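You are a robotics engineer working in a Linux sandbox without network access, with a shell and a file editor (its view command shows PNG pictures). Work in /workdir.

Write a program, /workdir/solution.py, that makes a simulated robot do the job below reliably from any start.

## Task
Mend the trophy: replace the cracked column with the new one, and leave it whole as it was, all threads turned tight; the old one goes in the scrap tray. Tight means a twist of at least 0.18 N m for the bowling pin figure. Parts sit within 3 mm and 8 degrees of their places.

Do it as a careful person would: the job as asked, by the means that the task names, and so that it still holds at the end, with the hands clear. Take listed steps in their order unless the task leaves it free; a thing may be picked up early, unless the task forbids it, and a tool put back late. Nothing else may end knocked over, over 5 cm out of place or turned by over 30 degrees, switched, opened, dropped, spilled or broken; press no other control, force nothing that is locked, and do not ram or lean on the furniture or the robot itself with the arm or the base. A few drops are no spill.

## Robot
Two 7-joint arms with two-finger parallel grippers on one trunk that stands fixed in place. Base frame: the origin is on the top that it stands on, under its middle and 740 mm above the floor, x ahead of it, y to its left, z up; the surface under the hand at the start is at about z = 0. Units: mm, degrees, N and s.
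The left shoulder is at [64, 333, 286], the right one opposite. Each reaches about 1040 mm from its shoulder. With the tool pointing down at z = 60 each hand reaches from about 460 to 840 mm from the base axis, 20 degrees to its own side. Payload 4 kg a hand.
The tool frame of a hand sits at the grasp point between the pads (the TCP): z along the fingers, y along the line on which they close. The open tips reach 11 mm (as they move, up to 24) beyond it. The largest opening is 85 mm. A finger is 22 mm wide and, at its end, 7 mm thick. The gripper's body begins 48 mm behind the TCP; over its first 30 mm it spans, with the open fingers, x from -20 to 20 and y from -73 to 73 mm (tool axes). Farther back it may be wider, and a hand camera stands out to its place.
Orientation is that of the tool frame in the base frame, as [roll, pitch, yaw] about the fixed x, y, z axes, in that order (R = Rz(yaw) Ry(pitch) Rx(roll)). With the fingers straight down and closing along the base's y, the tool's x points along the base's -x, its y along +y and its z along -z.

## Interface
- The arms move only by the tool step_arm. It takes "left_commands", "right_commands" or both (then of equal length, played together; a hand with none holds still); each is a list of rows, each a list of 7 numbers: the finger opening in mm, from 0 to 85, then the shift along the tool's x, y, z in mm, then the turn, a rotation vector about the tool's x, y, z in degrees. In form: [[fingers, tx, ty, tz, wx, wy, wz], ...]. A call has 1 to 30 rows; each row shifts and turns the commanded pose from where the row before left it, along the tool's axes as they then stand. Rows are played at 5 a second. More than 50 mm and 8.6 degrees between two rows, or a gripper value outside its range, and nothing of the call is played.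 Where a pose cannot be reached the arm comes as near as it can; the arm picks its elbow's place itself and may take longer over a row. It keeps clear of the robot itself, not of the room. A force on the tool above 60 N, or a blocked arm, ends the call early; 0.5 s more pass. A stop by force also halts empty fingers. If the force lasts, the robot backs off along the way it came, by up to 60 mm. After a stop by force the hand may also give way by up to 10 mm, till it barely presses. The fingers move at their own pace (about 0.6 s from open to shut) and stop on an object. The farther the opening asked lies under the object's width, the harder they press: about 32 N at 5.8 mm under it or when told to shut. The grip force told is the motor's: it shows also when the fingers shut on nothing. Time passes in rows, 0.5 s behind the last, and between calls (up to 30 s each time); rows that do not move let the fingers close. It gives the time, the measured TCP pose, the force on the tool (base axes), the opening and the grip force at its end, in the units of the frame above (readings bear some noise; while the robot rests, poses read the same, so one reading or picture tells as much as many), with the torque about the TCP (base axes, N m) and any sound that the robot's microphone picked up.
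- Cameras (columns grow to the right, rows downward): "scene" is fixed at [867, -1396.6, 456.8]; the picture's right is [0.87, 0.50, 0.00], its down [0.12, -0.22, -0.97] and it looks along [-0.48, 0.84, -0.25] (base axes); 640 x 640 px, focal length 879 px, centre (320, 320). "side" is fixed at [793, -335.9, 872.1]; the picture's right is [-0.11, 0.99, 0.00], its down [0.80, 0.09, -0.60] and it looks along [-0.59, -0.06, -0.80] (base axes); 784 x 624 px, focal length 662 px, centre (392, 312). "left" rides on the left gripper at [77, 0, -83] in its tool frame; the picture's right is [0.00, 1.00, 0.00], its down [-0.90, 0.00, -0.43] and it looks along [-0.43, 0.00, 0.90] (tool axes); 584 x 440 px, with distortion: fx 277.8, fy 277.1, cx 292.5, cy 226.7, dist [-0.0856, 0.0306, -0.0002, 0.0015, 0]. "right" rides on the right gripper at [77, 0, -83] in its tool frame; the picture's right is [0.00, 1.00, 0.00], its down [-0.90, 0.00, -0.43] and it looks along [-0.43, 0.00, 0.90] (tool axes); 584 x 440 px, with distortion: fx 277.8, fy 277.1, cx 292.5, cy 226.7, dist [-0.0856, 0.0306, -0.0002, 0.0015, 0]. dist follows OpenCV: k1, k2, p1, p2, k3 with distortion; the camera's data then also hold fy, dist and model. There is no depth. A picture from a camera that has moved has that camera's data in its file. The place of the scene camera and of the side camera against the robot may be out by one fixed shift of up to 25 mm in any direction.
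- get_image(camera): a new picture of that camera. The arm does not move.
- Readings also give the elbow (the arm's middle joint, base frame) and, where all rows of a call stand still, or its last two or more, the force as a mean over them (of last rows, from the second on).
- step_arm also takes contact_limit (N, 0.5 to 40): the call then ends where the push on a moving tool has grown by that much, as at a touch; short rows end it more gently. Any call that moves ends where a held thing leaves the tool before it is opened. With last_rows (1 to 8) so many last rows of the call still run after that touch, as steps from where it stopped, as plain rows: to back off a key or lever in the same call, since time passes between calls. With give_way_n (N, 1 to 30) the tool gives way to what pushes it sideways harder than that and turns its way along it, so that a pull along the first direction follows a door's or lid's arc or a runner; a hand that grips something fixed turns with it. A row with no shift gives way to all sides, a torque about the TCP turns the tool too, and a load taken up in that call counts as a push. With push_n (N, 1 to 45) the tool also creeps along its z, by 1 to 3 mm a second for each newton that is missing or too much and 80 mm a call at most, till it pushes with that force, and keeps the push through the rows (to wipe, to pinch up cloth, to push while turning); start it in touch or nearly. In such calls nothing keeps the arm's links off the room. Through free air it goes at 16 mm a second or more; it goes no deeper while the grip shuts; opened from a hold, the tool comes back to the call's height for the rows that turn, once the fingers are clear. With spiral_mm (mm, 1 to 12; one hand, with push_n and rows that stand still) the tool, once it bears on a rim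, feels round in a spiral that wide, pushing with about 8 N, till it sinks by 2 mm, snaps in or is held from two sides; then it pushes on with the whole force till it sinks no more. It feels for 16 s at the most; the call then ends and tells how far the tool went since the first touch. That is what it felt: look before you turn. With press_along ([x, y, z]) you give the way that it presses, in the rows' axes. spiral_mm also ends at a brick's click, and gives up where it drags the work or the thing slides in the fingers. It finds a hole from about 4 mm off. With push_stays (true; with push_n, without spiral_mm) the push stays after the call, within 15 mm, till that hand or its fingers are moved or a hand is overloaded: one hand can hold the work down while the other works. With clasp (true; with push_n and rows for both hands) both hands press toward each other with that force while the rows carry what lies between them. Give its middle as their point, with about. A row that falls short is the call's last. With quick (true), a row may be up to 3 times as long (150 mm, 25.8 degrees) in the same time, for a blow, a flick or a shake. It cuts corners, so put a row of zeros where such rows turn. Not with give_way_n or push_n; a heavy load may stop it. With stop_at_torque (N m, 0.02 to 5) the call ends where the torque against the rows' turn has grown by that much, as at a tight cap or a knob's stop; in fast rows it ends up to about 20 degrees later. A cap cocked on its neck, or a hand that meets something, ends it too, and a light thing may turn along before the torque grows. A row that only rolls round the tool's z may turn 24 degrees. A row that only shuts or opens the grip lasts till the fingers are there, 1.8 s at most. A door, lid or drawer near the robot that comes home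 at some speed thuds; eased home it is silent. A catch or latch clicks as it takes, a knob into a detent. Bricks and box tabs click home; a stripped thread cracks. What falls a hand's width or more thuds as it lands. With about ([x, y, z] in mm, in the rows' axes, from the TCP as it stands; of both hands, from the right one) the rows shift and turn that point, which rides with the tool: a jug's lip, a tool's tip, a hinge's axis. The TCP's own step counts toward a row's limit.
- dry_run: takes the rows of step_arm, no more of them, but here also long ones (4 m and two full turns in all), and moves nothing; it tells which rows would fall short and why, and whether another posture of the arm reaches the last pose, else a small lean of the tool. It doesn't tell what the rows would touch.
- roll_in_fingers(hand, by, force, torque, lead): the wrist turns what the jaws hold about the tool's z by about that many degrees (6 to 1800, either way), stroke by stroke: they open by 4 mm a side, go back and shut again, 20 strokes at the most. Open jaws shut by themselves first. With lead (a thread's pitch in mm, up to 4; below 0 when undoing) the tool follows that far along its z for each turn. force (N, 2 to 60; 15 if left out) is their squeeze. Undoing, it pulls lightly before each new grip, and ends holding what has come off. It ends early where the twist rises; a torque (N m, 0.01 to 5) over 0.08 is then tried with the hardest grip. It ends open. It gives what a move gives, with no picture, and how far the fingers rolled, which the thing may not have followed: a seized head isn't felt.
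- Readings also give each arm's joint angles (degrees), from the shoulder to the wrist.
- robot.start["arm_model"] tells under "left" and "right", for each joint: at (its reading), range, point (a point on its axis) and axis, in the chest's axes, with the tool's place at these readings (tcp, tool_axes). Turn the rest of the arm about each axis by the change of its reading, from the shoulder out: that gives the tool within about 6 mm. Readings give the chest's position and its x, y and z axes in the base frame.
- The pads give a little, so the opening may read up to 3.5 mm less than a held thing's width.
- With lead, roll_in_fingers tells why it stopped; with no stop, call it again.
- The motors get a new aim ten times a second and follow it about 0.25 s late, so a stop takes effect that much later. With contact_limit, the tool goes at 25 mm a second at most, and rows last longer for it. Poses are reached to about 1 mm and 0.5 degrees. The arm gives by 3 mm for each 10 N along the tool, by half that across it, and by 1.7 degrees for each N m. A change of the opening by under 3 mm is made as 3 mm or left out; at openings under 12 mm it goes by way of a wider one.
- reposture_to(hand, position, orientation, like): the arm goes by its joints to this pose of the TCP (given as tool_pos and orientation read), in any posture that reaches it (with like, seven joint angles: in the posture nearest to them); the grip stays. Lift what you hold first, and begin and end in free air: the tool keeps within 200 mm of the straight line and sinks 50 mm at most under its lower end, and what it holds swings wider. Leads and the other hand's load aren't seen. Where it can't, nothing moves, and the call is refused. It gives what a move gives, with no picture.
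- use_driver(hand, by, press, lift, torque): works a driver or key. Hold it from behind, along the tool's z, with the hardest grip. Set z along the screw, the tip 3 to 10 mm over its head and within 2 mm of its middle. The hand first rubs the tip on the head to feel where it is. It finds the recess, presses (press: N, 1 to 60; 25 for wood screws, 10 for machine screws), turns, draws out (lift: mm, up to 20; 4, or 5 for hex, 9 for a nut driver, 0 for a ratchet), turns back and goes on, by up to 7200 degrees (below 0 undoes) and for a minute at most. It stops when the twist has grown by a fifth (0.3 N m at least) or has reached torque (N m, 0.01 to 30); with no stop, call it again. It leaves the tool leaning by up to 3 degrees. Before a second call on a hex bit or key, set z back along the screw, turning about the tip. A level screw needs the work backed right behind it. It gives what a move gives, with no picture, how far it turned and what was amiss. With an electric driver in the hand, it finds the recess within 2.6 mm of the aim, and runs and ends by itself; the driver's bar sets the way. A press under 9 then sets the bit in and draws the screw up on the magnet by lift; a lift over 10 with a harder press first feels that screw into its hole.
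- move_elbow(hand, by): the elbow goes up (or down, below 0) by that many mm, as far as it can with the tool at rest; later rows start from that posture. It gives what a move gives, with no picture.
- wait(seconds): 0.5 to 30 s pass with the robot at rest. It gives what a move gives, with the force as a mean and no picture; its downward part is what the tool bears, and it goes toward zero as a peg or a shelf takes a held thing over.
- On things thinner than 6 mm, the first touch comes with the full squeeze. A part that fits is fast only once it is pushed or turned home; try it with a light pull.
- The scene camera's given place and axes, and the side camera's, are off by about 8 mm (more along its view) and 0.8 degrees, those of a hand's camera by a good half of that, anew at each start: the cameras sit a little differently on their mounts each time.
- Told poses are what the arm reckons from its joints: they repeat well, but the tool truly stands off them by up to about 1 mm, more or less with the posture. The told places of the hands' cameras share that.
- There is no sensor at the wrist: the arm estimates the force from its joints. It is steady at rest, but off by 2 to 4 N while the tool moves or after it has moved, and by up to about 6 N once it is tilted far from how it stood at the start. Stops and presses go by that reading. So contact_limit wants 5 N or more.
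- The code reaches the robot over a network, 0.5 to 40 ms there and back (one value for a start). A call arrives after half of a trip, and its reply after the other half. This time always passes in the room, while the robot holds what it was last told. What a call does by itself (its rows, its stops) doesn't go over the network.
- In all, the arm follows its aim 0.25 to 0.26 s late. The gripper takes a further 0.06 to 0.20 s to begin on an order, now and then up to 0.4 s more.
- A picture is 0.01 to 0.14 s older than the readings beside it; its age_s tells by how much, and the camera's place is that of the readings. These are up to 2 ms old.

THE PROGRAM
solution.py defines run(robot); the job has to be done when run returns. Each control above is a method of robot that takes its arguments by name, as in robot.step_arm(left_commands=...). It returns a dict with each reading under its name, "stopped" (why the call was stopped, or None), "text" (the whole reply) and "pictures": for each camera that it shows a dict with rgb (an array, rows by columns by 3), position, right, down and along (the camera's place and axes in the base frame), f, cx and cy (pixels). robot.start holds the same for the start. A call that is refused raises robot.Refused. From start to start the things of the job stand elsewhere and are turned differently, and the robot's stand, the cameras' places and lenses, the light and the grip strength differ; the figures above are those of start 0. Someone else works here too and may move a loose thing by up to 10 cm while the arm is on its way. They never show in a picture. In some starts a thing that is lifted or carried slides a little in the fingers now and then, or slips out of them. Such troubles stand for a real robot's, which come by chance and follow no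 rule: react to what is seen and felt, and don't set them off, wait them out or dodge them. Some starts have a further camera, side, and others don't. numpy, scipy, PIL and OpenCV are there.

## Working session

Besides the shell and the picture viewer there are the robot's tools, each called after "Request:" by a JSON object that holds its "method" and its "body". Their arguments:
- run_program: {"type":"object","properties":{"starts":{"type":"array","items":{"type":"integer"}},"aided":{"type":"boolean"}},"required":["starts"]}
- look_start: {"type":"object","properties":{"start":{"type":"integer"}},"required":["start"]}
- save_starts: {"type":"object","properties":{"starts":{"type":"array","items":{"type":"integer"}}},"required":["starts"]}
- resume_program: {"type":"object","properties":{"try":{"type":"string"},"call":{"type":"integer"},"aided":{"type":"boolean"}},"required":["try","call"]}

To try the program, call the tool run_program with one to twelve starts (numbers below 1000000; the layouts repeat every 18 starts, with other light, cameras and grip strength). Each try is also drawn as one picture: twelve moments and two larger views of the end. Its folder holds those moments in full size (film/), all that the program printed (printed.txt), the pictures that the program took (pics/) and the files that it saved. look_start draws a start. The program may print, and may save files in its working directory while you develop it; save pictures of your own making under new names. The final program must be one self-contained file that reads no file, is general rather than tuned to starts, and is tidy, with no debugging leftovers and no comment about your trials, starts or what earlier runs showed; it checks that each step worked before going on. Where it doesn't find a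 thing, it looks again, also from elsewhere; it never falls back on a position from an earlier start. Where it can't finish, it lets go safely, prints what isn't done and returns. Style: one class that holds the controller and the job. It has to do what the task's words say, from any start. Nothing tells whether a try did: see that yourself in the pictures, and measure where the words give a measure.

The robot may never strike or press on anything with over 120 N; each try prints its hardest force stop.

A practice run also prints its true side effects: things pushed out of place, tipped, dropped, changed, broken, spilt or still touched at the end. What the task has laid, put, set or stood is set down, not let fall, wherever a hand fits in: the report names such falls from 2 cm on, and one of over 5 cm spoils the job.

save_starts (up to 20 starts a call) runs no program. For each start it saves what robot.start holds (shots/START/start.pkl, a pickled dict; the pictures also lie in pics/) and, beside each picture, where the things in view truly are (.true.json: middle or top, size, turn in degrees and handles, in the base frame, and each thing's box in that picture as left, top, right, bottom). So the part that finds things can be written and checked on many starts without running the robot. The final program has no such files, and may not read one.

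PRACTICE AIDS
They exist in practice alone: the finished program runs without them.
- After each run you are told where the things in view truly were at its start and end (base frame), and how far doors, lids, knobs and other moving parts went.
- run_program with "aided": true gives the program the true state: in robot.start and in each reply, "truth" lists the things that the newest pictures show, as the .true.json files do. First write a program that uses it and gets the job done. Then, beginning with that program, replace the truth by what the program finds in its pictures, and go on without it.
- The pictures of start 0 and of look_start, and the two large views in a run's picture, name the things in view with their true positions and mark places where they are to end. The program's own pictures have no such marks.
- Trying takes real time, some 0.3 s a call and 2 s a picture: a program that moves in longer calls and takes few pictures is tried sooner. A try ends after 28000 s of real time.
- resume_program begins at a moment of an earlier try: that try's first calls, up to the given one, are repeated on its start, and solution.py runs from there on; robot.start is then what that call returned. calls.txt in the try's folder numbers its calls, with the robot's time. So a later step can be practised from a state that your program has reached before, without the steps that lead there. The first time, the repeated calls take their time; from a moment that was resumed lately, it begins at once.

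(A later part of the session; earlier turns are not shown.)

```bash
cd /workdir; cut -c1-260 runs/011_start15/log.txt | head -150
```

```text
  #2 step_a l n8  t2/2 [259.9 138.8 469.9] st [-120.2    0. ] F [-0.1  0.9 -0.5] Mz -0.02 gap 85.1 0.2 elb 3 
  #4 step_a r n15  t6/4 [ 259.7 -138.8  469.6] st [-120.2    0.3] F [1.3 0.9 0.8] Mz -0.33 gap 85.1 0.1 elb 10 
  #5 get_im l n0  v001
  #7 step_a l n17  t10/8 [260.6 139.1 469.9] st [ 0.3 -0.3] F [ 0.7  0.2 -0.4] Mz -0.01 gap 85.1 0.0 elb 1 
  #8 get_im l n0  v002
  #10 step_a l n16  t14/12 [260.4 138.6 469.7] st [119.8   0.2] F [ 0.6 -0.1 -1.1] Mz 0.01 gap 85.1 0.0 elb 4 
  #11 get_im l n0  v003
  #12 get_im r n0  v004
  #14 step_a r n17  t18/16 [ 260.1 -139.1  469.2] st [0.4 0.3] F [1.4 0.8 0. ] Mz -0.17 gap 85.1 0.0 elb 12 
  #15 get_im r n0  v005
  #17 step_a r n16  t21/20 [ 259.4 -138.4  469.8] st [120.1  -0.1] F [ 0.4  1.2 -0.4] Mz -0.05 gap 85.1 0.0 elb 18 
  #18 get_im r n0  v006
{'base': (array([ 287., -286.,    0.]), -83), 'new column': (array([ 346., -554.,    0.]), -150), 'tier': (array([ 287., -286.,  117.]), -83), 'riser': (array([ 287., -286.,  133.]), -83), 'figure': (array([ 287., -286.,  161.]), -83), 'cracked column': (array
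  #20 step_a r n7  t24/23 [ 286.9 -286.4  339.4] st [109.8   0.3] F [0.  1.9 0.7] Mz 0.07 gap 85.1 0.0 elb 73 
  #21 get_im r n0  v007
  #23 step_a r n15  t27/27 [ 286.9 -286.6  339.6] st [-0.   0.3] F [1.7 0.5 0.1] Mz 0.2 gap 85.1 0.1 elb 35 
  #24 get_im r n0  v008
  #26 step_a r n15  t31/30 [ 286.8 -286.3  339.5] st [-110.    -0.1] F [ 0.8  1.1 -0.4] Mz -0.02 gap 85.1 0.1 elb 7 
  #27 get_im r n0  v009
  #28 step_a r n1  t32/32 [ 286.8 -286.3  339.5] st [-110.    -0.1] F [ 0.8  1.2 -0.4] Mz -0.02 gap 45.1 0.0 elb 7 
  #30 step_a r n3  t33/33 [ 286.8 -285.9  301.9] st [-125.    0.] F [ 0.7  0.7 -0.3] Mz 0.12 gap 45.1 0.0 elb 4 
  #31 get_im r n0  v010
   stack figure [287.0, -286.0, 207.0] 0 -83.0 base [287.0, -286.0, 86.0] -83.0
  #32 step_a r n4 contact_limit=8 t37/36 [ 287.2 -286.1  212.4] st [-124.8    0. ] F [ 0.6 -0.1 -0.9] Mz -0.06 gap 45.1 0.0 elb 5 
  #33 get_im r n0  v011
   stack figure [287.0, -286.0, 207.0] 0 -83.0 base [287.0, -286.0, 86.0] -83.0
  #34 step_a r n1  t38/38 [ 287.3 -286.1  212.3] st [-124.8    0. ] F [ 0.6  0.  -0.9] Mz -0.06 gap 41.3 0.0 elb 5 
  #35 step_a r n1  t39/38 [ 287.3 -286.1  212.3] st [-124.8    0. ] F [ 0.7 -0.1 -0.9] Mz -0.06 gap 41.3 0.0 elb 5 
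  #36 get_im r n0  v012
  #37 step_a r n1  t40/41 [ 287.4 -286.1  212.3] st [-124.8    0. ] F [ 0.8 -0.1 -0.4] Mz -0.12 gap 25.9 30.8 elb 5 
  #38 step_a r n7  t42/48 [ 287.4 -286.1  212.4] st [-100.2    0. ] F [1.1 0.3 1.3] Mz 0.2 gap 25.9 31.3 elb 5 
  #39 step_a r n19  t46/69 [ 287.3 -285.8  212.8] st [125.2   0. ] F [0.5 1.4 3.6] Mz -0.1 gap 25.9 30.9 elb 14 
  #40 step_a r n1  t47/71 [ 287.3 -286.   211.9] st [124.8  -0. ] F [0.2 1.2 0.9] Mz -0.07 gap 41.3 0.0 elb 14 
  #41 step_a r n21  t52/75 [ 287.4 -286.8  212.1] st [-124.8   -0. ] F [1.  0.2 0.1] Mz -0.09 gap 41.3 0.1 elb 4 
  #42 get_im r n0  v013
  #43 step_a r n1  t53/76 [ 287.7 -285.7  213.4] st [-125.     0.2] F [0.7 0.7 0.3] Mz -0.07 gap 41.3 0.0 elb 2 
  #44 step_a r n1  t53/77 [ 286.6 -285.6  212.1] st [-125.1   -0.3] F [0.6 0.5 0.2] Mz -0.14 gap 41.3 0.1 elb 2 
  #45 step_a r n1  t54/80 [ 287.5 -286.   212.3] st [-124.9   -0.3] F [ 2.7 -1.  -1. ] Mz -0.15 gap 25.9 30.7 elb 2 
  #46 step_a r n21  t59/101 [ 287.3 -286.   212.9] st [125.2   0. ] F [ 3.3 -0.6  3.6] Mz 0.06 gap 25.9 30.9 elb 70 
  #47 step_a r n1  t61/105 [ 287.3 -286.   212.9] st [125.5   0. ] F [0.9 0.8 0.6] Mz 0.0 gap 41.3 0.1 elb 70 
  #48 step_a r n21  t66/109 [ 286.6 -285.6  211.9] st [-125.6   -0.1] F [ 0.5  0.6 -0.6] Mz 0.12 gap 41.3 0.0 elb 5 
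  #49 get_im r n0  v014
  #50 step_a r n1  t66/110 [ 287.2 -286.3  213.7] st [-124.7    0.1] F [ 0.7  0.8 -0.9] Mz -0.17 gap 41.3 0.0 elb 4 
  #51 step_a r n1  t67/111 [ 286.7 -286.   213.4] st [-125.3   -0.1] F [ 1.   0.7 -0.7] Mz -0.06 gap 41.3 0.0 elb 6 
  #52 step_a r n1  t68/114 [ 287.2 -286.1  213.5] st [-125.2   -0.1] F [ 2.2  0.1 -0.9] Mz -0.07 gap 25.6 31.0 elb 6 
  #53 step_a r n21  t73/135 [ 287.  -285.7  213.8] st [125.1  -0.1] F [ 1.6 -0.1  4.6] Mz -0.04 gap 25.6 31.6 elb 64 
  #54 step_a r n1  t74/137 [ 286.5 -285.6  213.4] st [125.1  -0.1] F [1.4 0.9 0.5] Mz -0.22 gap 41.3 0.1 elb 64 
  #55 step_a r n21  t78/141 [ 286.9 -285.4  213.2] st [-125.4   -0.1] F [0.5 0.7 0.4] Mz -0.11 gap 41.3 0.1 elb 9 
  #56 get_im r n0  v015
  #57 step_a r n1  t79/143 [ 286.8 -286.8  214.2] st [-124.5    0. ] F [1.1 0.7 0.7] Mz -0.04 gap 41.3 0.0 elb 8 
  #58 step_a r n1  t80/143 [ 286.7 -285.5  214.1] st [-125.3    0. ] F [1.3 0.2 0.6] Mz 0.1 gap 41.3 0.0 elb 8 
  #59 step_a r n1  t81/147 [ 287.6 -285.4  214.4] st [-125.3    0. ] F [ 3.3 -0.1  0.1] Mz -0.06 gap 25.9 30.3 elb 8 
  #60 step_a r n21  t86/164 [ 287.8 -286.1  214.8] st [125.5   0. ] F [2.6 0.  2.9] Mz -0.12 gap 25.9 30.8 elb 66 
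  #61 step_a r n1  t87/166 [ 286.5 -286.1  213.8] st [125.4   0. ] F [ 0.7  0.9 -0.4] Mz -0.13 gap 41.3 0.0 elb 66 
  #62 step_a r n21  t92/170 [ 286.8 -285.7  214. ] st [-125.5    0. ] F [-0.4  1.3  0.1] Mz -0.19 gap 41.3 0.1 elb 4 
  #63 get_im r n0  v016
  #64 step_a r n1  t92/172 [ 286.8 -285.6  215.3] st [-125.1    0. ] F [ 0.1  1.1 -0.2] Mz 0.01 gap 41.3 0.2 elb 4 
  #65 step_a r n1  t94/175 [ 287.2 -285.8  215.4] st [-125.    -0.1] F [2.5 0.1 0. ] Mz -0.11 gap 25.9 31.0 elb 4 
  #66 step_a r n21  t98/193 [ 287.6 -285.8  216. ] st [125.4   0.2] F [0.  0.7 3. ] Mz -0.23 gap 25.9 30.6 elb 62 
  #67 step_a r n1  t99/195 [ 287.5 -286.   214.8] st [125.    0.2] F [0.9 1.1 0.5] Mz 0.03 gap 41.3 0.1 elb 60 
  #68 step_a r n21  t104/199 [ 287.3 -286.   214.9] st [-124.8   -0.2] F [ 0.7  0.3 -0.3] Mz -0.14 gap 41.3 0.0 elb 4 
  #69 get_im r n0  v017
  #70 step_a r n1  t105/200 [ 287.3 -286.   214.9] st [-124.8   -0.2] F [ 0.8  0.2 -0.2] Mz -0.14 gap 41.3 0.1 elb 4 
  #71 step_a r n1  t106/201 [ 286.6 -286.   216.2] st [-125.3    0.2] F [0.9 0.3 1.1] Mz -0.06 gap 41.3 0.1 elb 4 
  #72 step_a r n1  t106/204 [ 287.  -286.2  216.2] st [-125.2    0.2] F [ 2.8 -0.7  0.9] Mz -0.1 gap 25.9 30.8 elb 4 
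  #73 step_a r n21  t111/225 [ 287.  -285.6  217.1] st [125.1   0.2] F [2.  3.2 4.2] Mz -0.08 gap 25.9 31.3 elb 74 
  #74 step_a r n1  t112/228 [ 286.9 -285.6  217. ] st [125.2   0.2] F [1.4 0.8 0.7] Mz -0.1 gap 41.3 0.0 elb 74 
  #75 step_a r n21  t117/232 [ 286.4 -286.2  216.1] st [-125.4    0.3] F [0.5 1.5 0. ] Mz -0.14 gap 41.3 0.1 elb 9 
  #76 get_im r n0  v018
  #77 step_a r n1  t118/233 [ 287.3 -286.2  216. ] st [-125.2    0.3] F [ 0.8  1.3 -0.2] Mz -0.04 gap 41.3 0.0 elb 8 
  #78 step_a r n1  t119/234 [ 287.3 -285.6  216.1] st [-124.8   -0.4] F [1.4 1.8 0.1] Mz 0.01 gap 41.3 0.1 elb 9 
  #79 step_a r n1  t120/237 [ 287.4 -285.6  216.2] st [-124.8   -0.4] F [1.9 1.1 0.5] Mz 0.05 gap 25.9 30.5 elb 10 
  #80 step_a r n21  t125/254 [ 287.5 -285.3  216.9] st [125.2  -0.2] F [3.7 0.4 1.7] Mz 0.01 gap 25.9 31.2 elb 59 
  #81 step_a r n1  t126/257 [ 286.8 -285.1  216.6] st [125.2   0.1] F [ 0.2  0.2 -0.1] Mz -0.06 gap 41.3 0.2 elb 61 
  #82 step_a r n21  t130/260 [ 286.9 -286.3  216.3] st [-125.    -0.4] F [ 0.4 -0.3 -0.2] Mz -0.06 gap 41.3 0.1 elb 8 
  #83 get_im r n0  v019
  #84 step_a r n1  t131/262 [ 288.2 -284.5  217.1] st [-125.3    0.1] F [ 1.4 -0.9  0.4] Mz -0.15 gap 41.3 0.2 elb 9 
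  #85 step_a r n1  t132/262 [ 287.2 -284.6  217.3] st [-124.8   -0.2] F [ 1.3 -0.7  0.8] Mz -0.19 gap 41.3 0.0 elb 7 
  #86 step_a r n1  t133/265 [ 288.  -284.7  217.4] st [-124.8   -0.2] F [ 3.5 -1.6  1.2] Mz -0.11 gap 25.9 31.3 elb 7 
  #87 step_a r n21  t138/280 [ 287.9 -284.9  218. ] st [125.4   0.2] F [0.2 1.5 3.4] Mz -0.1 gap 25.9 30.7 elb 72 
  #88 step_a r n1  t139/284 [ 287.9 -285.   217.9] st [125.6   0.2] F [ 0.7  1.3 -0.3] Mz -0.13 gap 41.3 0.1 elb 72 
  #89 step_a r n21  t144/288 [ 288.1 -284.8  216.8] st [-126.    -0.2] F [ 0.  -0.1  0.3] Mz -0.14 gap 41.3 0.0 elb 3 
  #90 get_im r n0  v020
  #91 step_a r n1  t145/289 [ 287.1 -284.6  217.6] st [-124.9    0.2] F [-0.4 -0.1 -0.9] Mz -0.04 gap 41.3 0.1 elb 3 
  #92 step_a r n1  t145/290 [ 288.1 -285.7  217.6] st [-124.6    0.2] F [ 0.   1.2 -1.6] Mz -0.15 gap 41.3 0.0 elb 3 
  #93 step_a r n1  t146/293 [ 287.7 -285.5  217.5] st [-124.6    0.1] F [-2.1  1.5  0.7] Mz -0.13 gap 25.9 30.8 elb 4 
  #94 step_a r n21  t151/313 [ 287.8 -285.5  218.1] st [125.3  -0.1] F [0.2 1.8 3.9] Mz 0.05 gap 25.9 30.5 elb 74 
  #95 step_a r n1  t152/316 [ 289.  -285.7  217.4] st [124.9  -0.1] F [ 0.7  0.7 -0.2] Mz -0.14 gap 41.3 0.2 elb 71 
  #96 step_a r n21  t157/320 [ 288.3 -285.2  217.9] st [-125.2    0.1] F [ 0.4  0.3 -0.3] Mz 0.09 gap 41.3 0.0 elb 12 
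  #97 get_im r n0  v021
  #98 step_a r n1  t158/321 [ 288.5 -285.4  218. ] st [-124.9   -0.3] F [ 0.1  0.9 -0.8] Mz 0.01 gap 41.3 0.0 elb 11 
  #99 step_a r n1  t158/322 [ 287.8 -284.5  218.2] st [-125.2    0.3] F [-0.1  0.  -1.2] Mz -0.02 gap 41.3 0.1 elb 10 
  #100 step_a r n1  t160/325 [ 287.9 -284.6  218.2] st [-125.2    0.3] F [ 0.6  0.5 -0.9] Mz -0.03 gap 25.9 30.2 elb 10 
  #101 step_a r n21  t164/343 [ 288.  -284.9  218.3] st [125.4   0.1] F [1.7 1.  0.5] Mz -0.07 gap 25.9 30.8 elb 64 
  #102 step_a r n1  t165/345 [ 288.  -284.9  218.3] st [125.4   0.1] F [1.6 1.1 0.4] Mz -0.07 gap 45.1 0.1 elb 64 
  #103 step_a r n4  t167/346 [ 288.4 -285.1  307.9] st [125.4   0.1] F [ 1.3  0.7 -0.9] Mz -0.13 gap 45.1 0.1 elb 119 
PLAN figure aside right 0 aside [ 643.2 -360.4    0. ]
  #104 step_a r n1  t167/347 [ 288.3 -285.   307.6] st [125.5   0.1] F [ 1.2  0.5 -0.9] Mz -0.11 gap 45.1 0.2 elb 119 
  #106 step_a r n18  t172/350 [ 288.4 -284.8  307.7] st [-3.4  0. ] F [0.9 1.  0. ] Mz -0.13 gap 45.1 0.2 elb 48 
  #107 get_im r n0  v022
   stack figure [288.0, -285.0, 213.0] 0 -99.0 base [288.0, -285.0, 86.0] -82.0
  #108 step_a r n4 contact_limit=8 t176/355 [ 287.5 -285.2  218.2] st [-3.1  0. ] F [2.2 1.  1. ] Mz -0.02 gap 45.1 0.1 elb 22 
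  #109 get_im r n0  v023
   stack figure [288.0, -285.0, 213.0] 0 -99.0 base [288.0, -285.0, 86.0] -82.0
  #110 step_a r n1  t177/358 [ 287.4 -285.2  218.3] st [-3.1  0. ] F [2.2 0.8 1.3] Mz -0.02 gap 25.9 31.1 elb 22 
  #111 step_a r n6 contact_limit=6 t178/363 [ 287.3 -285.2  225.8] st [-3.1  0. ] F [0.3 0.2 0.4] Mz -0.04 gap 25.9 30.7 elb 25 
  #112 step_a r n4 contact_limit=8 t182/367 [ 287.7 -284.5  308.1] st [-3.3  0. ] F [ 0.7  0.2 -0.4] Mz -0.16 gap 25.9 30.5 elb 50 
  #114 step_a r n21  t187/373 [ 642.7 -360.2  140.4] st [3.1 0. ] F [ 0.6 -0.3 -0.2] Mz -0.01 gap 25.9 30.7 elb 87 
  #115 get_im r n0  v024
   in hand figure True off [ 0.3  0.2 -0.4] tilt 0
  #116 step_a r n1  t188/374 [ 643.2 -360.2  141. ] st [3.2 0. ] F [0.8 1.2 0.7] Mz 0.01 gap 25.9 30.6 elb 88 
  #117 step_a r n1  t189/375 [ 643.2 -360.6  140.8] st [2.6 0. ] F [ 1.2  1.2 -0.4] Mz -0.01 gap 25.9 31.1 elb 88 
  #118 step_a r n4 contact_limit=8 t193/379 [ 643.6 -360.5   55.1] st [ 3.1 -0.1] F [ 1.1  0.  -0.6] Mz 0.0 gap 25.9 30.3 elb 88 
  #119 step_a r n8 contact_limit=6 t195/382 [ 643.2 -360.4   51.1] st [ 3.2 -0.2] F [-0.2  0.7  0.8] Mz 0.11 gap 25.9 30.4 elb 88 {'stopped': "stopped in row 8 (right hand): the force on the tool changed by as much as was asked; the commanded pose now lies on 
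  #120 step_a r n1  t196/383 [ 643.1 -360.4   51. ] st [ 3.2 -0.2] F [0.4 0.8 0.5] Mz 0.1 gap 45.1 0.1 elb 88 
  #121 step_a r n4  t197/384 [ 642.4 -360.   141.7] st [ 3.2 -0.1] F [ 0.2  0.7 -0.1] Mz -0.09 gap 45.1 0.1 elb 82 
  #122 get_im r n0  v025
PLAN riser aside right -10 aside [ 218.9 -112.9    0. ]
  #123 step_a r n1  t198/386 [ 642.6 -360.   141.3] st [ 3.2 -0.1] F [0.2 0.6 0.1] Mz -0.09 gap 58.2 0.1 elb 82 
  #125 step_a r n13  t202/388 [ 290.3 -284.   228.1] st [ -3.5 -10. ] F [1.4 1.1 0.8] Mz -0.03 gap 58.2 0.1 elb 8 
  #126 get_im r n0  v026
   stack riser [288.0, -285.0, 147.0] 0 -82.0 base [288.0, -285.0, 86.0] -82.0
  #127 step_a r n1  t202/390 [ 291.6 -285.1  227.9] st [ -3.2 -10.2] F [1.1 1.5 1.4] Mz -0.05 gap 58.2 0.0 elb 8 
  #128 step_a r n1  t203/390 [ 290.3 -285.1  227.8] st [-2.7 -9.6] F [1.1 1.2 0.8] Mz -0.17 gap 58.2 0.0 elb 6 
  #129 step_a r n3 contact_limit=8 t206/393 [ 290.4 -284.4  160.5] st [ -3.4 -10.3] F [ 1.1  0.9 -0.5] Mz 0.13 gap 58.2 0.0 elb 35 
  #130 get_im r n0  v027
   stack riser [288.0, -285.0, 147.0] 0 -82.0 base [288.0, -285.0, 86.0] -82.0
  #131 step_a r n1  t207/394 [ 291.5 -284.5  160.8] st [-2.8 -9.7] F [0.9 1.4 0. ] Mz 0.15 gap 58.2 0.1 elb 34 
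  #132 step_a r n1  t208/394 [ 290.3 -284.7  159.7] st [ -3.3 -10.1] F [ 0.9  0.5 -0.4] Mz 0.05 gap 58.2 0.0 elb 36 
  #133 step_a r n1  t209/398 [ 290.3 -284.6  159.8] st [ -3.3 -10.1] F [ 1.   0.6 -0.2] Mz 0.04 gap 40.0 31.2 elb 35 
  #134 step_a r n5 contact_limit=6 t211/401 [ 290.2 -284.4  168.2] st [ -3.4 -10.1] F [1.1 1.8 0.3] Mz -0.06 gap 40.0 30.8 elb 32 
  #135 step_a r n3 contact_limit=8 t214/404 [ 290.1 -283.9  229.1] st [ -3.5 -10.1] F [ 1.7  0.8 -0.5] Mz -0.2 gap 40.0 31.0 elb 7 
  #137 step_a r n12  t216/408 [ 220.1 -111.3   90.8] st [ 6.2 -9.9] F [ 0.7  0.9 -0.5] Mz -0.02 gap 40.0 31.2 elb 17 
  #138 get_im r n0  v028
   in hand riser True off [ 0.2 -0.3  0.5] tilt 1
  #139 step_a r n1  t217/409 [ 220.4 -110.2   92.1] st [  6.1 -10.2] F [ 1.   1.6 -0.7] Mz -0.08 gap 40.0 30.4 elb 16 
  #140 step_a r n1  t218/410 [ 220.3 -110.7   92.7] st [ 6.1 -9.9] F [ 0.5  1.5 -0.8] Mz 0.0 gap 40.0 31.0 elb 18 
  #141 step_a r n3 contact_limit=8 t221/414 [ 220.8 -111.1   31.6] st [  6.3 -10. ] F [ 0.9  0.9 -0.2] Mz 0.34 gap 40.0 30.5 elb 16 
  #142 step_a r n8 contact_limit=6 t223/416 [ 220.5 -110.1   26.9] st [  6.2 -10.2] F [1.  0.9 0.6] Mz -0.12 gap 40.0 31.1 elb 15 {'stopped': "stopped in row 7 (right hand): the force on the tool changed by as much as was asked; the commanded pose now lies on 
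  #143 step_a r n1  t224/416 [ 220.5 -110.1   26.8] st [  6.2 -10.2] F [1.  1.1 0.3] Mz -0.11 gap 57.9 0.0 elb 16 
  #144 step_a r n3  t225/417 [ 220.2 -110.4   92.4] st [  6.  -10.1] F [ 0.1  0.3 -0.2] Mz -0.27 gap 57.9 0.2 elb 14 
  #145 get_im r n0  v029
PLAN tier aside right 0 aside [ 501.8 -607.8    0. ]
  #146 step_a r n1  t227/420 [ 220.3 -110.3   91.9] st [  6.1 -10.2] F [0.1 0.3 0.2] Mz -0.29 gap 73.9 0.0 elb 14 
  #148 step_a r n10  t229/422 [ 287.5 -284.7  224.2] st [-3.4  0.1] F [1.2 0.4 0.3] Mz -0.13 gap 73.9 0.1 elb 24 
  #149 get_im r n0  v030
   stack tier [288.0, -285.0, 125.0] 0 -82.0 base [288.0, -285.0, 86.0] -82.0
  #150 step_a r n4 contact_limit=8 t233/425 [ 287.6 -285.3  140.4] st [-3.2  0. ] F [ 0.1  0.8 -0.8] Mz 0.06 gap 73.9 0.1 elb 15 
  #151 get_im r n0  v031
   stack tier [288.0, -285.0, 125.0] 0 -82.0 base [288.0, -285.0, 86.0] -82.0
```

```bash
cd /workdir; grep -v "get_im" runs/011_start15/log.txt | sed -n '125,275p' | sed 's/stopped in row/row/; s/the force on the tool changed by as much as was asked.*/force/; s/the torque grew by.*/torque/' | cut -c1-200
```

```text
   in hand tier True off [ 0.4 -0.   0.5] tilt 0
  #159 step_a r n1  t246/444 [ 501.9 -607.6   87.8] st [ 2.2 -0.1] F [ 0.8  1.1 -0.7] Mz -0.03 gap 56.0 30.7 elb 40 
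  #160 step_a r n1  t247/445 [ 501.6 -607.8   88.3] st [2.2 0.2] F [ 0.9  1.  -0.8] Mz -0.07 gap 56.0 30.7 elb 40 
  #161 step_a r n3 contact_limit=8 t250/448 [ 501.2 -607.7   26.9] st [ 2.2 -0.1] F [ 0.4  0.9 -1.5] Mz 0.17 gap 56.0 31.0 elb 39 
  #162 step_a r n8 contact_limit=6 t252/450 [ 502.4 -607.9   23.4] st [2.2 0. ] F [-0.1  1.4 -0.1] Mz 0.09 gap 56.0 31.4 elb 39 {'stopped': "row 7 (right hand): force
  #163 step_a r n1  t253/451 [ 502.4 -608.    23.3] st [2.2 0. ] F [-0.2  1.3 -0.3] Mz 0.05 gap 74.2 0.1 elb 39 
  #164 step_a r n3  t254/452 [ 501.9 -607.6   88.2] st [ 2.2 -0.2] F [-0.3  1.  -0.3] Mz -0.09 gap 74.2 0.2 elb 39 
PLAN cracked column tray right 0 tray [ 439. -407.    4.]
  #166 step_a r n1  t256/455 [ 502.1 -607.6   88.5] st [ 2.1 -0.2] F [ 0.1  1.1 -0.2] Mz -0.13 gap 60.5 0.1 elb 39 
  #168 step_a r n13  t259/457 [ 286.3 -285.5  287. ] st [-3.   0.4] F [ 0.7  1.  -0.2] Mz -0.05 gap 60.5 0.1 elb 6 
   stack cracked column [288.0, -285.0, 80.0] 0 -82.0 base [288.0, -285.0, 86.0] -82.0
  #170 step_a r n1  t260/458 [ 288.4 -285.5  286.5] st [-3.  -0.1] F [ 1.1  1.3 -0.6] Mz -0.16 gap 60.5 0.0 elb 6 
  #171 step_a r n1  t260/459 [ 288.8 -284.3  288. ] st [-3.2 -0.2] F [1.  1.  0.1] Mz -0.18 gap 60.5 0.1 elb 6 
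  #172 step_a r n7 contact_limit=8 t267/463 [ 287.4 -284.9  128.3] st [-3.2 -0.2] F [0.8 1.4 0.6] Mz -0.07 gap 60.5 0.1 elb 6 
   stack cracked column [288.0, -285.0, 80.0] 0 -82.0 base [288.0, -285.0, 86.0] -82.0
  #174 step_a r n1  t268/465 [ 288.5 -284.7  128.3] st [-3.1  0.2] F [0.2 1.8 0.4] Mz 0.2 gap 60.5 0.0 elb 6 
  #175 step_a r n1  t269/465 [ 287.5 -285.   128.4] st [-3.1 -0.2] F [0.4 1.1 0.1] Mz -0.11 gap 60.5 0.0 elb 6 
  #176 step_a r n1  t270/467 [ 287.5 -285.   128.5] st [-3.1 -0.2] F [0.4 1.1 0.1] Mz -0.09 gap 41.9 30.9 elb 5 
  #177 step_a r n6 contact_limit=6 t272/469 [ 287.3 -285.2  136. ] st [-3.  -0.2] F [ 0.4  1.2 -1.2] Mz -0.23 gap 41.9 31.0 elb 6 
  #178 step_a r n7 contact_limit=8 t279/477 [ 286.6 -284.2  287.5] st [-3.3 -0.2] F [ 1.   0.  -0.8] Mz -0.11 gap 41.9 30.6 elb 5 
  #180 step_a r n12  t282/480 [ 439.8 -408.2  156. ] st [2.6 0.2] F [-0.2  1.6 -0.4] Mz 0.05 gap 41.9 30.7 elb 19 
   in hand cracked column True off [ 0.  -0.8 -0.2] tilt 1
  #183 step_a r n1  t282/482 [ 438.8 -406.9  155.2] st [2.5 0.2] F [-0.1  0.8 -1.4] Mz -0.08 gap 41.9 30.3 elb 19 
  #184 step_a r n3 contact_limit=8 t285/486 [ 438.3 -407.6   94.3] st [ 2.5 -0.3] F [-0.6  0.7  0. ] Mz 0.06 gap 41.9 30.8 elb 21 
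  #185 step_a r n8 contact_limit=6 t287/488 [ 439.  -406.4   90.4] st [2.4 0.2] F [0.5 1.1 0.7] Mz -0.17 gap 41.9 30.3 elb 20 {'stopped': "row 8 (right hand): force
  #186 step_a r n1  t288/489 [ 439.1 -406.5   90.3] st [2.4 0.2] F [0.6 0.9 0.4] Mz -0.17 gap 60.2 0.0 elb 20 
  #187 step_a r n3  t290/490 [ 438.5 -406.9  155.7] st [2.4 0.2] F [ 1.   0.8 -1.2] Mz 0.05 gap 60.2 0.0 elb 18 
PLAN new column rod right 0 rod [ 288. -285.   42.]
  #189 step_a r n1  t290/491 [ 438.6 -406.7  155.6] st [2.5 0.1] F [ 0.9  0.7 -1. ] Mz 0.04 gap 60.2 0.1 elb 18 
  #191 step_a r n6  t292/493 [ 346.7 -554.1  151.5] st [-7.1 -0. ] F [0.3 1.7 0. ] Mz -0.13 gap 60.2 0.0 elb 40 
  #193 step_a r n1  t293/494 [ 345.9 -553.7  151.1] st [-6.9 -0. ] F [ 0.2  0.5 -0.1] Mz -0.18 gap 60.2 0.1 elb 40 
  #194 step_a r n3 contact_limit=8 t296/496 [ 345.8 -554.3   86.2] st [-6.8 -0. ] F [1.  0.6 1.1] Mz -0.07 gap 60.2 0.0 elb 45 
  #196 step_a r n1  t298/498 [ 345.7 -554.2   86.1] st [-6.8 -0. ] F [1.  0.5 1.1] Mz -0.11 gap 40.3 31.0 elb 45 
  #197 step_a r n5 contact_limit=6 t299/500 [ 346.  -554.1   94.6] st [-6.9 -0. ] F [-0.4  1.  -0.3] Mz -0.07 gap 40.3 30.7 elb 44 
  #198 step_a r n3 contact_limit=8 t302/503 [ 346.4 -553.7  151.7] st [-7. -0.] F [ 0.5  0.8 -0.4] Mz -0.06 gap 40.3 30.7 elb 39 
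  #200 step_a r n15  t306/507 [ 285.8 -285.7  287.1] st [12.1  0.2] F [ 0.9  2.1 -0.5] Mz -0.08 gap 40.3 30.8 elb 4 
   in hand new column True off [ 0.   0.7 -0.3] tilt 0
  #203 step_a r n1  t306/509 [ 288.8 -284.2  286.6] st [11.8  0.1] F [ 0.4  1.1 -0.4] Mz 0.04 gap 40.3 30.9 elb 4 
  #204 step_a r n1  t307/510 [ 288.7 -285.6  287.4] st [11.6 -0.3] F [0.7 0.8 0.1] Mz -0.04 gap 40.3 30.7 elb 5 
  #205 step_a r n2 contact_limit=8 t309/512 [ 287.3 -285.4  262.1] st [12.1  0.1] F [ 0.4  0.6 -0.2] Mz -0.07 gap 40.3 31.3 elb 5 
  #206 step_a r n1  t309/513 [ 288.5 -284.5  261.8] st [12.   0.1] F [ 0.4  0.7 -0.1] Mz -0.17 gap 40.3 30.8 elb 4 
  #207 step_a r n1  t310/514 [ 288.2 -285.2  263. ] st [11.5 -0.3] F [ 0.3  1.5 -0.6] Mz -0.07 gap 40.3 31.2 elb 4 
  #208 step_a r n8 contact_limit=6 t312/517 [ 287.6 -284.9  253.9] st [11.9  0. ] F [ 0.7  1.  -0.2] Mz -0.01 gap 40.3 30.6 elb 5 
  #209 step_a r n5 contact_limit=8 t314/519 [ 287.9 -284.6  241.7] st [11.8  0.1] F [-0.2  0.4  0.5] Mz 0.13 gap 40.3 30.6 elb 4 {'stopped': "row 1 (right hand): force
  #210 step_a r n2  t315/521 [ 287.5 -285.6  288.1] st [12.1  0. ] F [ 0.4  0.6 -1.1] Mz -0.23 gap 40.3 30.6 elb 4 
Trying again: something keeps the new column 113 mm above its place.
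PLAN new column rod right 0 rod [ 288. -285.   42.]
  #212 step_a r n2  t316/522 [ 288.6 -285.3  286.7] st [12.   0.3] F [ 0.   1.2 -0.2] Mz -0.07 gap 40.3 31.1 elb 3 
   in hand new column True off [ 0.  -0.5  0.1] tilt 1
  #215 step_a r n1  t317/524 [ 287.5 -284.4  287.5] st [11.8 -0.2] F [0.5 1.3 0.5] Mz -0.12 gap 40.3 31.0 elb 3 
  #216 step_a r n1  t317/525 [ 288.3 -285.3  287. ] st [11.5 -0. ] F [0.4 1.  1. ] Mz -0.08 gap 40.3 30.6 elb 4 
  #217 step_a r n1 contact_limit=8 t319/527 [ 287.8 -285.1  261.9] st [12.1 -0.1] F [0.4 0.3 0.2] Mz 0.07 gap 40.3 31.1 elb 5 
  #218 step_a r n1  t320/528 [ 287.4 -284.9  262.9] st [12.   0.1] F [ 0.8 -0.3 -0.1] Mz -0.02 gap 40.3 31.3 elb 4 
  #219 step_a r n1  t320/529 [ 288.7 -284.7  262.4] st [11.4  0.4] F [0.  0.7 0. ] Mz -0.01 gap 40.3 31.0 elb 4 
  #220 step_a r n7 contact_limit=6 t322/531 [ 288.2 -285.2  253.2] st [12.1 -0.3] F [0.  0.4 0.5] Mz 0.07 gap 40.3 30.8 elb 4 
  #221 step_a r n5 contact_limit=8 t324/533 [ 288.4 -284.7  241.6] st [12.   0.1] F [2.2 0.9 0.1] Mz 0.04 gap 40.3 31.1 elb 4 {'stopped': "row 1 (right hand): force
  #222 step_a r n2  t324/535 [ 287.7 -285.6  287.5] st [12.2 -0.4] F [ 0.7 -0.1 -1.2] Mz -0.15 gap 40.3 30.9 elb 4 
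Trying again: something keeps the new column 113 mm above its place.
PLAN new column rod right 0 rod [ 288. -285.   42.]
  #224 step_a r n2  t326/536 [ 288.1 -284.9  286.8] st [11.5 -0.2] F [ 0.6  0.5 -1. ] Mz -0.16 gap 40.3 30.6 elb 4 
   in hand new column True off [ 0.2  0.6 -0. ] tilt 1
  #227 step_a r n1  t326/538 [ 287.9 -284.7  287.7] st [12.   0.1] F [ 0.3  1.4 -1.1] Mz -0.02 gap 40.3 30.7 elb 3 
  #228 step_a r n1  t327/539 [ 287.9 -284.8  287.7] st [12.   0.1] F [ 0.4  1.5 -1.1] Mz -0.02 gap 40.3 29.9 elb 3 
  #229 step_a r n2 contact_limit=8 t328/541 [ 288.2 -285.3  261.7] st [11.6  0.1] F [ 0.4  0.4 -0.2] Mz -0.06 gap 40.3 31.1 elb 4 
  #230 step_a r n1  t329/542 [ 288.4 -285.7  262.8] st [12.1 -0.2] F [ 0.4  0.7 -0.7] Mz 0.05 gap 40.3 31.0 elb 5 
  #231 step_a r n1  t330/543 [ 288.6 -284.3  261.7] st [11.9  0.1] F [0.  0.  0.6] Mz 0.09 gap 40.3 31.2 elb 4 
  #232 step_a r n7 contact_limit=6 t332/546 [ 287.4 -285.   254.3] st [11.5  0.1] F [ 1.1 -0.2 -1.8] Mz -0.05 gap 40.3 31.6 elb 4 
  #233 step_a r n5 contact_limit=8 t337/554 [ 287.4 -284.9  131.9] st [11.8 -0. ] F [ 0.5  0.3 -0.1] Mz 0.2 gap 40.3 30.9 elb 7 
  #234 step_a r n8 contact_limit=6 t339/557 [ 287.9 -284.9  128. ] st [11.7  0. ] F [-0.1  0.9  0.8] Mz 0.05 gap 40.3 30.9 elb 7 {'stopped': "row 7 (right hand): force
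  #235 step_a r n1  t340/559 [ 287.9 -284.8  128. ] st [11.7  0. ] F [0.2 0.9 0.3] Mz 0.05 gap 59.5 0.0 elb 7 
  #236 step_a r n7  t342/560 [ 288.2 -283.7  287.3] st [11.4  0. ] F [ 1.2  1.1 -0.1] Mz -0.11 gap 60.2 0.0 elb 3 
   stack new column [288.0, -284.0, 80.0] 0 -82.0 base [288.0, -285.0, 86.0] -82.0
PLAN tier rod right 0 rod [ 288. -285.  117.]
  #238 step_a r n1  t343/562 [ 287.8 -284.1  286.8] st [11.6 -0.1] F [ 1.6  1.1 -0.1] Mz -0.18 gap 74.9 0.1 elb 3 
  #240 step_a r n13  t346/564 [ 502.8 -609.2   89.9] st [2.3 0. ] F [0.9 1.5 0.5] Mz 0.0 gap 74.9 0.0 elb 38 
  #242 step_a r n1  t347/565 [ 503.5 -607.2   87.9] st [ 2. -0.] F [0.9 1.4 0.4] Mz -0.04 gap 74.9 0.1 elb 38 
  #243 step_a r n1  t348/566 [ 503.4 -608.    88.3] st [ 2.1 -0. ] F [1.8 1.1 0.2] Mz 0.03 gap 74.9 0.1 elb 37 
  #244 step_a r n3 contact_limit=8 t351/568 [ 502.9 -607.9   22.7] st [2.1 0. ] F [1.6 0.6 0.4] Mz 0.21 gap 74.9 0.1 elb 36 
  #246 step_a r n1  t352/569 [ 503.  -607.9   23.3] st [2.1 0.1] F [1.7 0.5 0.5] Mz 0.22 gap 74.9 0.0 elb 36 
  #247 step_a r n1  t353/570 [ 502.8 -607.8   23.2] st [2.1 0.3] F [0.5 0.9 0.6] Mz -0.08 gap 74.9 0.1 elb 36 
  #248 step_a r n1  t354/572 [ 503.2 -607.5   23.8] st [ 2.2 -0.1] F [0.5 0.5 1. ] Mz -0.07 gap 56.0 31.2 elb 37 
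  #249 step_a r n6 contact_limit=6 t356/574 [ 502.8 -607.9   31.9] st [2.2 0. ] F [ 1.5  0.7 -2.2] Mz -0.02 gap 56.0 30.8 elb 37 
  #250 step_a r n3 contact_limit=8 t359/577 [ 502.8 -608.2   88.7] st [2.3 0. ] F [ 0.3 -0.1 -1.7] Mz -0.27 gap 56.0 30.4 elb 37 
  #252 step_a r n21  t363/583 [ 288.5 -284.5  224.7] st [-3.5  0.2] F [ 1.4  0.5 -1.3] Mz -0.16 gap 56.0 30.7 elb 6 
   in hand tier True off [-0.5 -0.5 -0.5] tilt 1
  #255 step_a r n1  t364/585 [ 287.5 -285.6  224.4] st [-2.9  0.1] F [ 0.6  0.3 -0.4] Mz -0.14 gap 56.0 31.2 elb 6 
  #256 step_a r n1  t365/585 [ 288.7 -284.7  223.8] st [-3.1  0.1] F [ 0.9  0.7 -0.2] Mz -0.06 gap 56.0 30.6 elb 5 
  #257 step_a r n1 contact_limit=8 t366/587 [ 287.  -285.3  199.6] st [-2.9  0.1] F [-0.2  0.1 -1.4] Mz 0.03 gap 56.0 30.6 elb 6 
  #258 step_a r n1  t367/588 [ 288.5 -285.1  199.1] st [-3.4 -0.5] F [ 0.5  0.  -0.6] Mz -0.05 gap 56.0 30.3 elb 5 
  #259 step_a r n1  t368/589 [ 288.  -285.2  199.5] st [-3.   0.1] F [ 0.7  0.3 -1. ] Mz 0.05 gap 56.0 30.6 elb 6 
  #260 step_a r n7 contact_limit=6 t370/591 [ 288.  -284.9  191. ] st [-3.   0.1] F [ 0.8 -1.1 -1.2] Mz 0.13 gap 56.0 31.1 elb 5 
  #261 step_a r n2 contact_limit=8 t372/595 [ 287.6 -284.9  144.1] st [-3.5  0. ] F [-0.3  0.4 -0.3] Mz 0.14 gap 56.0 31.0 elb 5 
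  #262 step_a r n8 contact_limit=6 t374/598 [ 287.8 -285.1  141.2] st [-3. -0.] F [-0.8  0.8  0.6] Mz 0.01 gap 56.0 30.3 elb 5 {'stopped': "row 6 (right hand): force
  #263 step_a r n1  t375/600 [ 287.8 -285.1  141.2] st [-3. -0.] F [-0.8  0.7  0. ] Mz 0.02 gap 74.2 0.0 elb 5 
  #264 step_a r n4  t376/601 [ 287.5 -285.1  225.7] st [-3.   0.2] F [ 0.3  1.1 -0.4] Mz -0.12 gap 74.2 0.1 elb 5 
   stack tier [287.0, -285.0, 125.0] 0 -82.0 base [288.0, -285.0, 86.0] -82.0
PLAN riser rod right -10 rod [ 288. -285.  133.]
  #266 step_a r n1  t377/603 [ 287.6 -285.   225.3] st [-3.1  0.1] F [ 0.3  1.1 -0.1] Mz -0.03 gap 58.2 0.1 elb 6 
  #268 step_a r n10  t380/606 [ 220.9 -109.5   91.2] st [  6.2 -10.3] F [ 0.4 -0.5 -0.2] Mz 0.12 gap 58.2 0.0 elb 50 
  #270 step_a r n1  t381/607 [ 220.6 -109.5   92.5] st [  6. -10.] F [-0.2 -0.6 -0.3] Mz 0.03 gap 58.2 0.1 elb 50 
  #271 step_a r n3 contact_limit=8 t384/609 [ 220.5 -109.9   27.5] st [  6.1 -10.1] F [ 0.7 -0.1  1. ] Mz -0.07 gap 58.2 0.0 elb 48 
  #273 step_a r n1  t385/611 [ 220.3 -109.9   27.8] st [ 6.  -9.9] F [1.2 1.2 0.4] Mz -0.13 gap 40.0 31.0 elb 47 
  #274 step_a r n5 contact_limit=6 t386/613 [ 220.5 -109.7   35.7] st [ 6.  -9.9] F [ 0.2  1.5 -1.1] Mz -0.17 gap 40.0 30.6 elb 47 
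  #275 step_a r n3 contact_limit=8 t389/617 [ 220.4 -109.8   92.8] st [ 6.  -9.9] F [ 0.4 -0.3 -1.3] Mz -0.21 gap 40.0 30.9 elb 48 
  #277 step_a r n12  t392/622 [ 290.5 -286.1  227.3] st [ -3.1 -10.1] F [1.6 1.4 0.5] Mz -0.18 gap 40.0 30.9 elb 6 
   in hand riser True off [ 0.3  0.5 -0. ] tilt 0
  #280 step_a r n1  t393/625 [ 291.6 -283.9  228.9] st [ -3.3 -10. ] F [1.3 1.  1. ] Mz -0.14 gap 40.0 30.6 elb 6 
  #281 step_a r n1  t394/625 [ 290.4 -284.9  227.7] st [ -2.7 -10.1] F [1.8 0.8 0.5] Mz 0.01 gap 40.0 30.2 elb 6 
  #282 step_a r n1 contact_limit=8 t395/628 [ 290.8 -284.8  203.8] st [ -3.2 -10.1] F [ 1.5  0.8 -0.1] Mz 0.03 gap 40.0 30.5 elb 6 
  #283 step_a r n8 contact_limit=6 t397/630 [ 290.4 -283.9  195.3] st [ -3.4 -10.1] F [ 1.1  0.9 -0.5] Mz -0.04 gap 40.0 30.7 elb 6 
  #284 step_a r n2 contact_limit=8 t399/635 [ 291.1 -284.8  164.3] st [-3.1 -9.8] F [ 0.8  1.1 -0.1] Mz 0.11 gap 40.0 30.5 elb 6 
  #285 step_a r n8 contact_limit=6 t401/640 [ 291.4 -284.5  160.7] st [-3.2 -9.8] F [ 1.7  1.7 -0.6] Mz 0.12 gap 40.0 31.2 elb 7 {'stopped': "row 6 (right hand): force
  #286 step_a r n1  t402/642 [ 291.4 -284.5  160.7] st [-3.2 -9.8] F [ 1.9  1.4 -1.3] Mz 0.11 gap 57.9 0.0 elb 7 
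  #287 step_a r n3  t403/643 [ 291.4 -284.5  228.6] st [-3.2 -9.7] F [ 1.4 -0.1 -1.4] Mz -0.28 gap 57.9 0.1 elb 6 
   stack riser [289.0, -285.0, 147.0] 0 -81.0 base [288.0, -285.0, 86.0] -82.0
PLAN figure rod right 0 rod [ 288. -285.  161.]
  #289 step_a r n1  t404/645 [ 291.5 -284.3  228.3] st [-3.2 -9.8] F [ 1.1 -0.1 -1.1] Mz -0.17 gap 44.8 0.2 elb 6 
  #291 step_a r n13  t407/648 [ 643.  -360.3  140.9] st [ 3.  -0.2] F [0.7 0.6 0.7] Mz 0.05 gap 44.8 0.0 elb 4 
  #293 step_a r n1  t408/650 [ 642.9 -360.3  141.2] st [ 3.  -0.1] F [0.6 0.4 0.5] Mz 0.16 gap 44.8 0.1 elb 4 
  #294 step_a r n1  t408/650 [ 643.1 -361.4  141.2] st [3.1 0.4] F [ 0.3  0.9 -0.5] Mz -0.08 gap 44.8 0.2 elb 5 
  #295 step_a r n4 contact_limit=8 t412/654 [ 642.5 -360.7   50.3] st [ 3.  -0.1] F [1.3 0.2 1. ] Mz 0.01 gap 44.8 0.1 elb 4 
  #297 step_a r n1  t413/655 [ 642.7 -361.5   52.2] st [ 3.1 -0.1] F [1.2 0.7 0.3] Mz -0.2 gap 44.8 0.0 elb 5 
  #298 step_a r n1  t414/656 [ 643.6 -360.8   50. ] st [ 3.  -0.1] F [0.2 1.  0.8] Mz -0.02 gap 44.8 0.0 elb 4 
  #299 step_a r n1  t415/657 [ 643.2 -360.8   50.3] st [ 3.  -0.1] F [-0.6  0.5  0.8] Mz -0.04 gap 25.9 30.8 elb 4 
  #300 step_a r n6 contact_limit=6 t417/659 [ 643.5 -360.6   58.3] st [ 3.  -0.1] F [ 0.6  0.5 -1.3] Mz -0.05 gap 25.9 31.0 elb 4 
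  #301 step_a r n4 contact_limit=8 t420/664 [ 642.9 -360.2  139.7] st [ 3.  -0.1] F [-0.3  0.  -1.1] Mz -0.17 gap 25.9 30.1 elb 3 
  #303 step_a r n17  t424/669 [ 287.9 -285.5  301. ] st [-3.  -0.2] F [ 0.6  0.6 -0.7] Mz -0.01 gap 25.9 30.5 elb 2 
   in hand figure True off [-0.9 -0.5  1. ] tilt 0
  #306 step_a r n1  t425/671 [ 287.8 -285.   301.9] st [-3.3  0.3] F [ 0.1  0.6 -0.7] Mz -0.15 gap 25.9 30.9 elb 2 
  #307 step_a r n1  t426/672 [ 288.7 -285.   302.5] st [-2.7  0.2] F [ 0.3  0.4 -0.8] Mz -0.19 gap 25.9 30.8 elb 1 
  #308 step_a r n4 contact_limit=8 t430/677 [ 287.4 -285.1  227.2] st [-3.3 -0.4] F [-0.3  0.9  0.1] Mz 0.21 gap 25.9 30.6 elb 4 
  #309 step_a r n1  t430/678 [ 288.5 -285.1  226.7] st [-3.3  0.3] F [0.5 0.4 0.1] Mz 0.12 gap 25.9 31.1 elb 4 
  #310 step_a r n1  t431/678 [ 287.5 -284.8  227.7] st [-3.3  0.2] F [1.  0.1 0.6] Mz -0.1 gap 25.9 30.6 elb 3 
  #311 step_a r n8 contact_limit=6 t433/683 [ 288.6 -285.   218.4] st [-2.9 -0.2] F [ 1.3 -0.3 -0.3] Mz -0.05 gap 25.9 30.9 elb 4 
  #312 step_a r n1 contact_limit=8 t434/686 [ 287.5 -285.1  221.8] st [-3.  -0.1] F [ 0.5  0.4 -1. ] Mz -0.17 gap 25.9 30.9 elb 4 
  #313 step_a r n8 contact_limit=6 t435/691 [ 288.3 -284.9  217.3] st [-3.  -0.1] F [0.7 1.8 0. ] Mz -0.13 gap 25.9 31.3 elb 4 {'stopped': "row 6 (right hand): force
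  #314 step_a r n1  t436/693 [ 288.3 -284.9  217.2] st [-3.5 -0.1] F [0.3 0.6 0. ] Mz -0.06 gap 45.1 0.1 elb 4 
  #315 step_a r n4  t438/694 [ 287.8 -285.1  307.5] st [-3.4 -0. ] F [ 0.6 -0.4 -0.9] Mz -0.14 gap 45.1 0.0 elb 2 
   stack figure [288.0, -285.0, 213.0] 0 -99.0 base [288.0, -285.0, 86.0] -82.0
  #317 step_a r n1  t439/696 [ 287.8 -284.9  306.9] st [-3.5 -0.1] F [ 0.5 -0.1 -1. ] Mz -0.12 gap 45.1 0.0 elb 2 
  #319 step_a r n18  t443/700 [ 288.3 -284.3  308.4] st [125.1  -0.2] F [ 0.5  0.2 -0.1] Mz -0.06 gap 45.1 0.0 elb 23 
   stack figure [288.0, -285.0, 213.0] 0 -99.0 base [288.0, -285.0, 86.0] -82.0
  #321 step_a r n1  t443/701 [ 288.5 -285.2  308.4] st [125.1  -0.2] F [ 0.5  0.3 -0.3] Mz -0.08 gap 45.1 0.0 elb 23 
  #322 step_a r n4 contact_limit=8 t448/705 [ 287.1 -284.4  217.7] st [125.    0.2] F [0.4 0.9 0.6] Mz -0.04 gap 45.1 0.0 elb 12 
   stack figure [288.0, -285.0, 213.0] 0 -99.0 base [288.0, -285.0, 86.0] -82.0
  #324 step_a r n1  t448/706 [ 288.2 -285.4  218.1] st [124.7  -0.2] F [-0.2  0.5  0. ] Mz 0.04 gap 45.1 0.0 elb 12 
  #325 step_a r n1  t449/706 [ 288.3 -284.3  217.8] st [125.    0.2] F [-1.   0.8 -0.4] Mz 0.09 gap 45.1 0.0 elb 12 
  #326 step_a r n1  t450/707 [ 288.3 -284.3  217.8] st [125.    0.2] F [-1.   0.8 -0.3] Mz 0.09 gap 41.3 0.1 elb 12 
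  #327 step_a r n1  t451/708 [ 288.3 -284.3  217.8] st [125.    0.2] F [-0.9  0.7 -0.3] Mz 0.09 gap 41.3 0.0 elb 12 
  #329 step_a r n1  t451/709 [ 288.5 -285.5  218.9] st [125.2  -0.2] F [ 0.4  0.4 -1.1] Mz 0.01 gap 41.3 0.1 elb 12 
  #330 step_a r n1  t452/709 [ 287.2 -285.3  217.5] st [125.2   0.2] F [ 0.3  0.6 -0.4] Mz 0.05 gap 41.3 0.2 elb 12 
```

```bash
cd /workdir; grep "twist" runs/011_start15/log.txt | awk '{printf "%.2f/%.2f ", $2,$3}' | fold -w 200; echo; tail -25 runs/011_start15/log.txt | cut -c1-200
```

```text
-0.02/3.70 -0.02/0.49 -0.09/0.01 -0.10/-0.02 -0.16/-0.08 -0.23/-0.09 -0.17/-0.09 -0.19/-0.09 -0.16/-0.15 -0.19/-0.15 -0.15/-0.15 -0.22/-0.17 -0.21/-0.17 -0.20/-0.18 -0.17/-0.19 -0.11/-0.19 -0.29/-0.20
 -0.09/-0.21 -0.18/-0.21 -0.19/-0.21 -0.24/-0.24 -0.11/-0.24 -0.22/-0.24 -0.12/-0.29 -0.36/-0.29 -0.19/-0.30 -0.25/-0.30 -0.21/-0.30 -0.19/-0.31 -0.21/-0.31 -0.06/-0.32 -0.28/-0.33 -0.20/-0.34 -0.24/-
0.35 -0.12/-0.36 -0.18/-0.36 -0.24/-0.37 -0.17/-0.40 -0.17/-0.41 -0.23/-0.42 -0.18/-0.43 -0.09/-0.43 -0.08/-0.44 -0.17/-0.44 -0.19/-0.45 -0.20/-0.45 -0.20/-0.46 -0.23/-0.46 -0.18/-0.46 -0.10/-0.47 -0.
29/-0.48 -0.31/-0.50 -0.03/-0.50 -0.23/-0.52 -0.21/-0.53 -0.22/-0.53 -0.25/-0.54 -0.21/-0.54 -0.26/-0.57 -0.16/-0.57 -0.24/-0.57 -0.28/-0.58 -0.36/-0.59 -0.20/-0.59 -0.18/-0.60 -0.09/-0.61 -0.18/-0.61
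 -0.22/-0.65 -0.24/-0.65 -0.18/-0.66 -0.33/-0.68 -0.19/-0.69 -0.24/-0.69 -0.29/-0.79 -0.20/-0.79 -0.25/-0.81 -0.31/-0.82 -0.11/-0.82 -0.43/-0.83 -0.15/-0.84 -0.20/-0.84 -0.34/-0.84 -0.20/-0.87 -0.22/-
0.87 -0.17/-0.88 -0.31/-0.88 -0.12/-0.88 -0.22/-0.89 -0.29/-0.89 -0.31/-0.90 -0.17/-0.90 -0.21/-0.91 -0.24/-0.92 -0.17/-0.95 -0.25/-0.95 -0.21/-0.95 -0.27/-0.98 -0.16/-0.98 -0.26/-0.99 -0.26/-1.00 -0.
12/-1.01 -0.21/-1.01 -0.20/-1.02 -0.29/-1.04 -0.09/-1.04 -0.14/-1.04 -0.20/-1.05 -0.22/-1.05 -0.35/-1.06 -0.25/-1.06 -0.33/-1.06 -0.23/-1.07 -0.25/-1.07 -0.31/-1.09 -0.19/-1.10 -0.18/-1.10 -0.15/-1.11
 -0.18/-1.11 -0.27/-1.12 -0.29/-1.61 
    ~~~~~~^^
  File "solution.py", line 836, in mend
    self.screw()
    ~~~~~~~~~~^^
  File "solution.py", line 812, in screw
    self.regrip(hand, high, max(turns, 0))
    ~~~~~~~~~~~^^^^^^^^^^^^^^^^^^^^^^^^^^^
  File "solution.py", line 780, in regrip
    self.check_place(hand, "base", self.things["base"])
    ~~~~~~~~~~~~~~~~^^^^^^^^^^^^^^^^^^^^^^^^^^^^^^^^^^^
  File "solution.py", line 662, in check_place
    raise Setback(f"the {name} has been moved")
<run_path>.Setback: the base has been moved

GAVE UP the base has been moved
  #1497 get_im s n0  v193
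trophy base [282.0, -283.0, 86.0] 179.0 0
column ring [282.0, -283.0, 38.0] 179.0 0
column [282.0, -283.0, 79.0] 179.0 0
marble tier [282.0, -282.0, 125.0] 179.0 0
trophy riser [282.0, -284.0, 147.0] -180.0 0
bowling pin figure [282.0, -283.0, 207.0] 144.0 0
cracked column [439.0, -407.0, 42.0] -99.0 0
trophy leaflet [455.0, -89.0, 133.0] -60.0 0
scrap tray [439.0, -407.0, 18.0] -39.0 0
```

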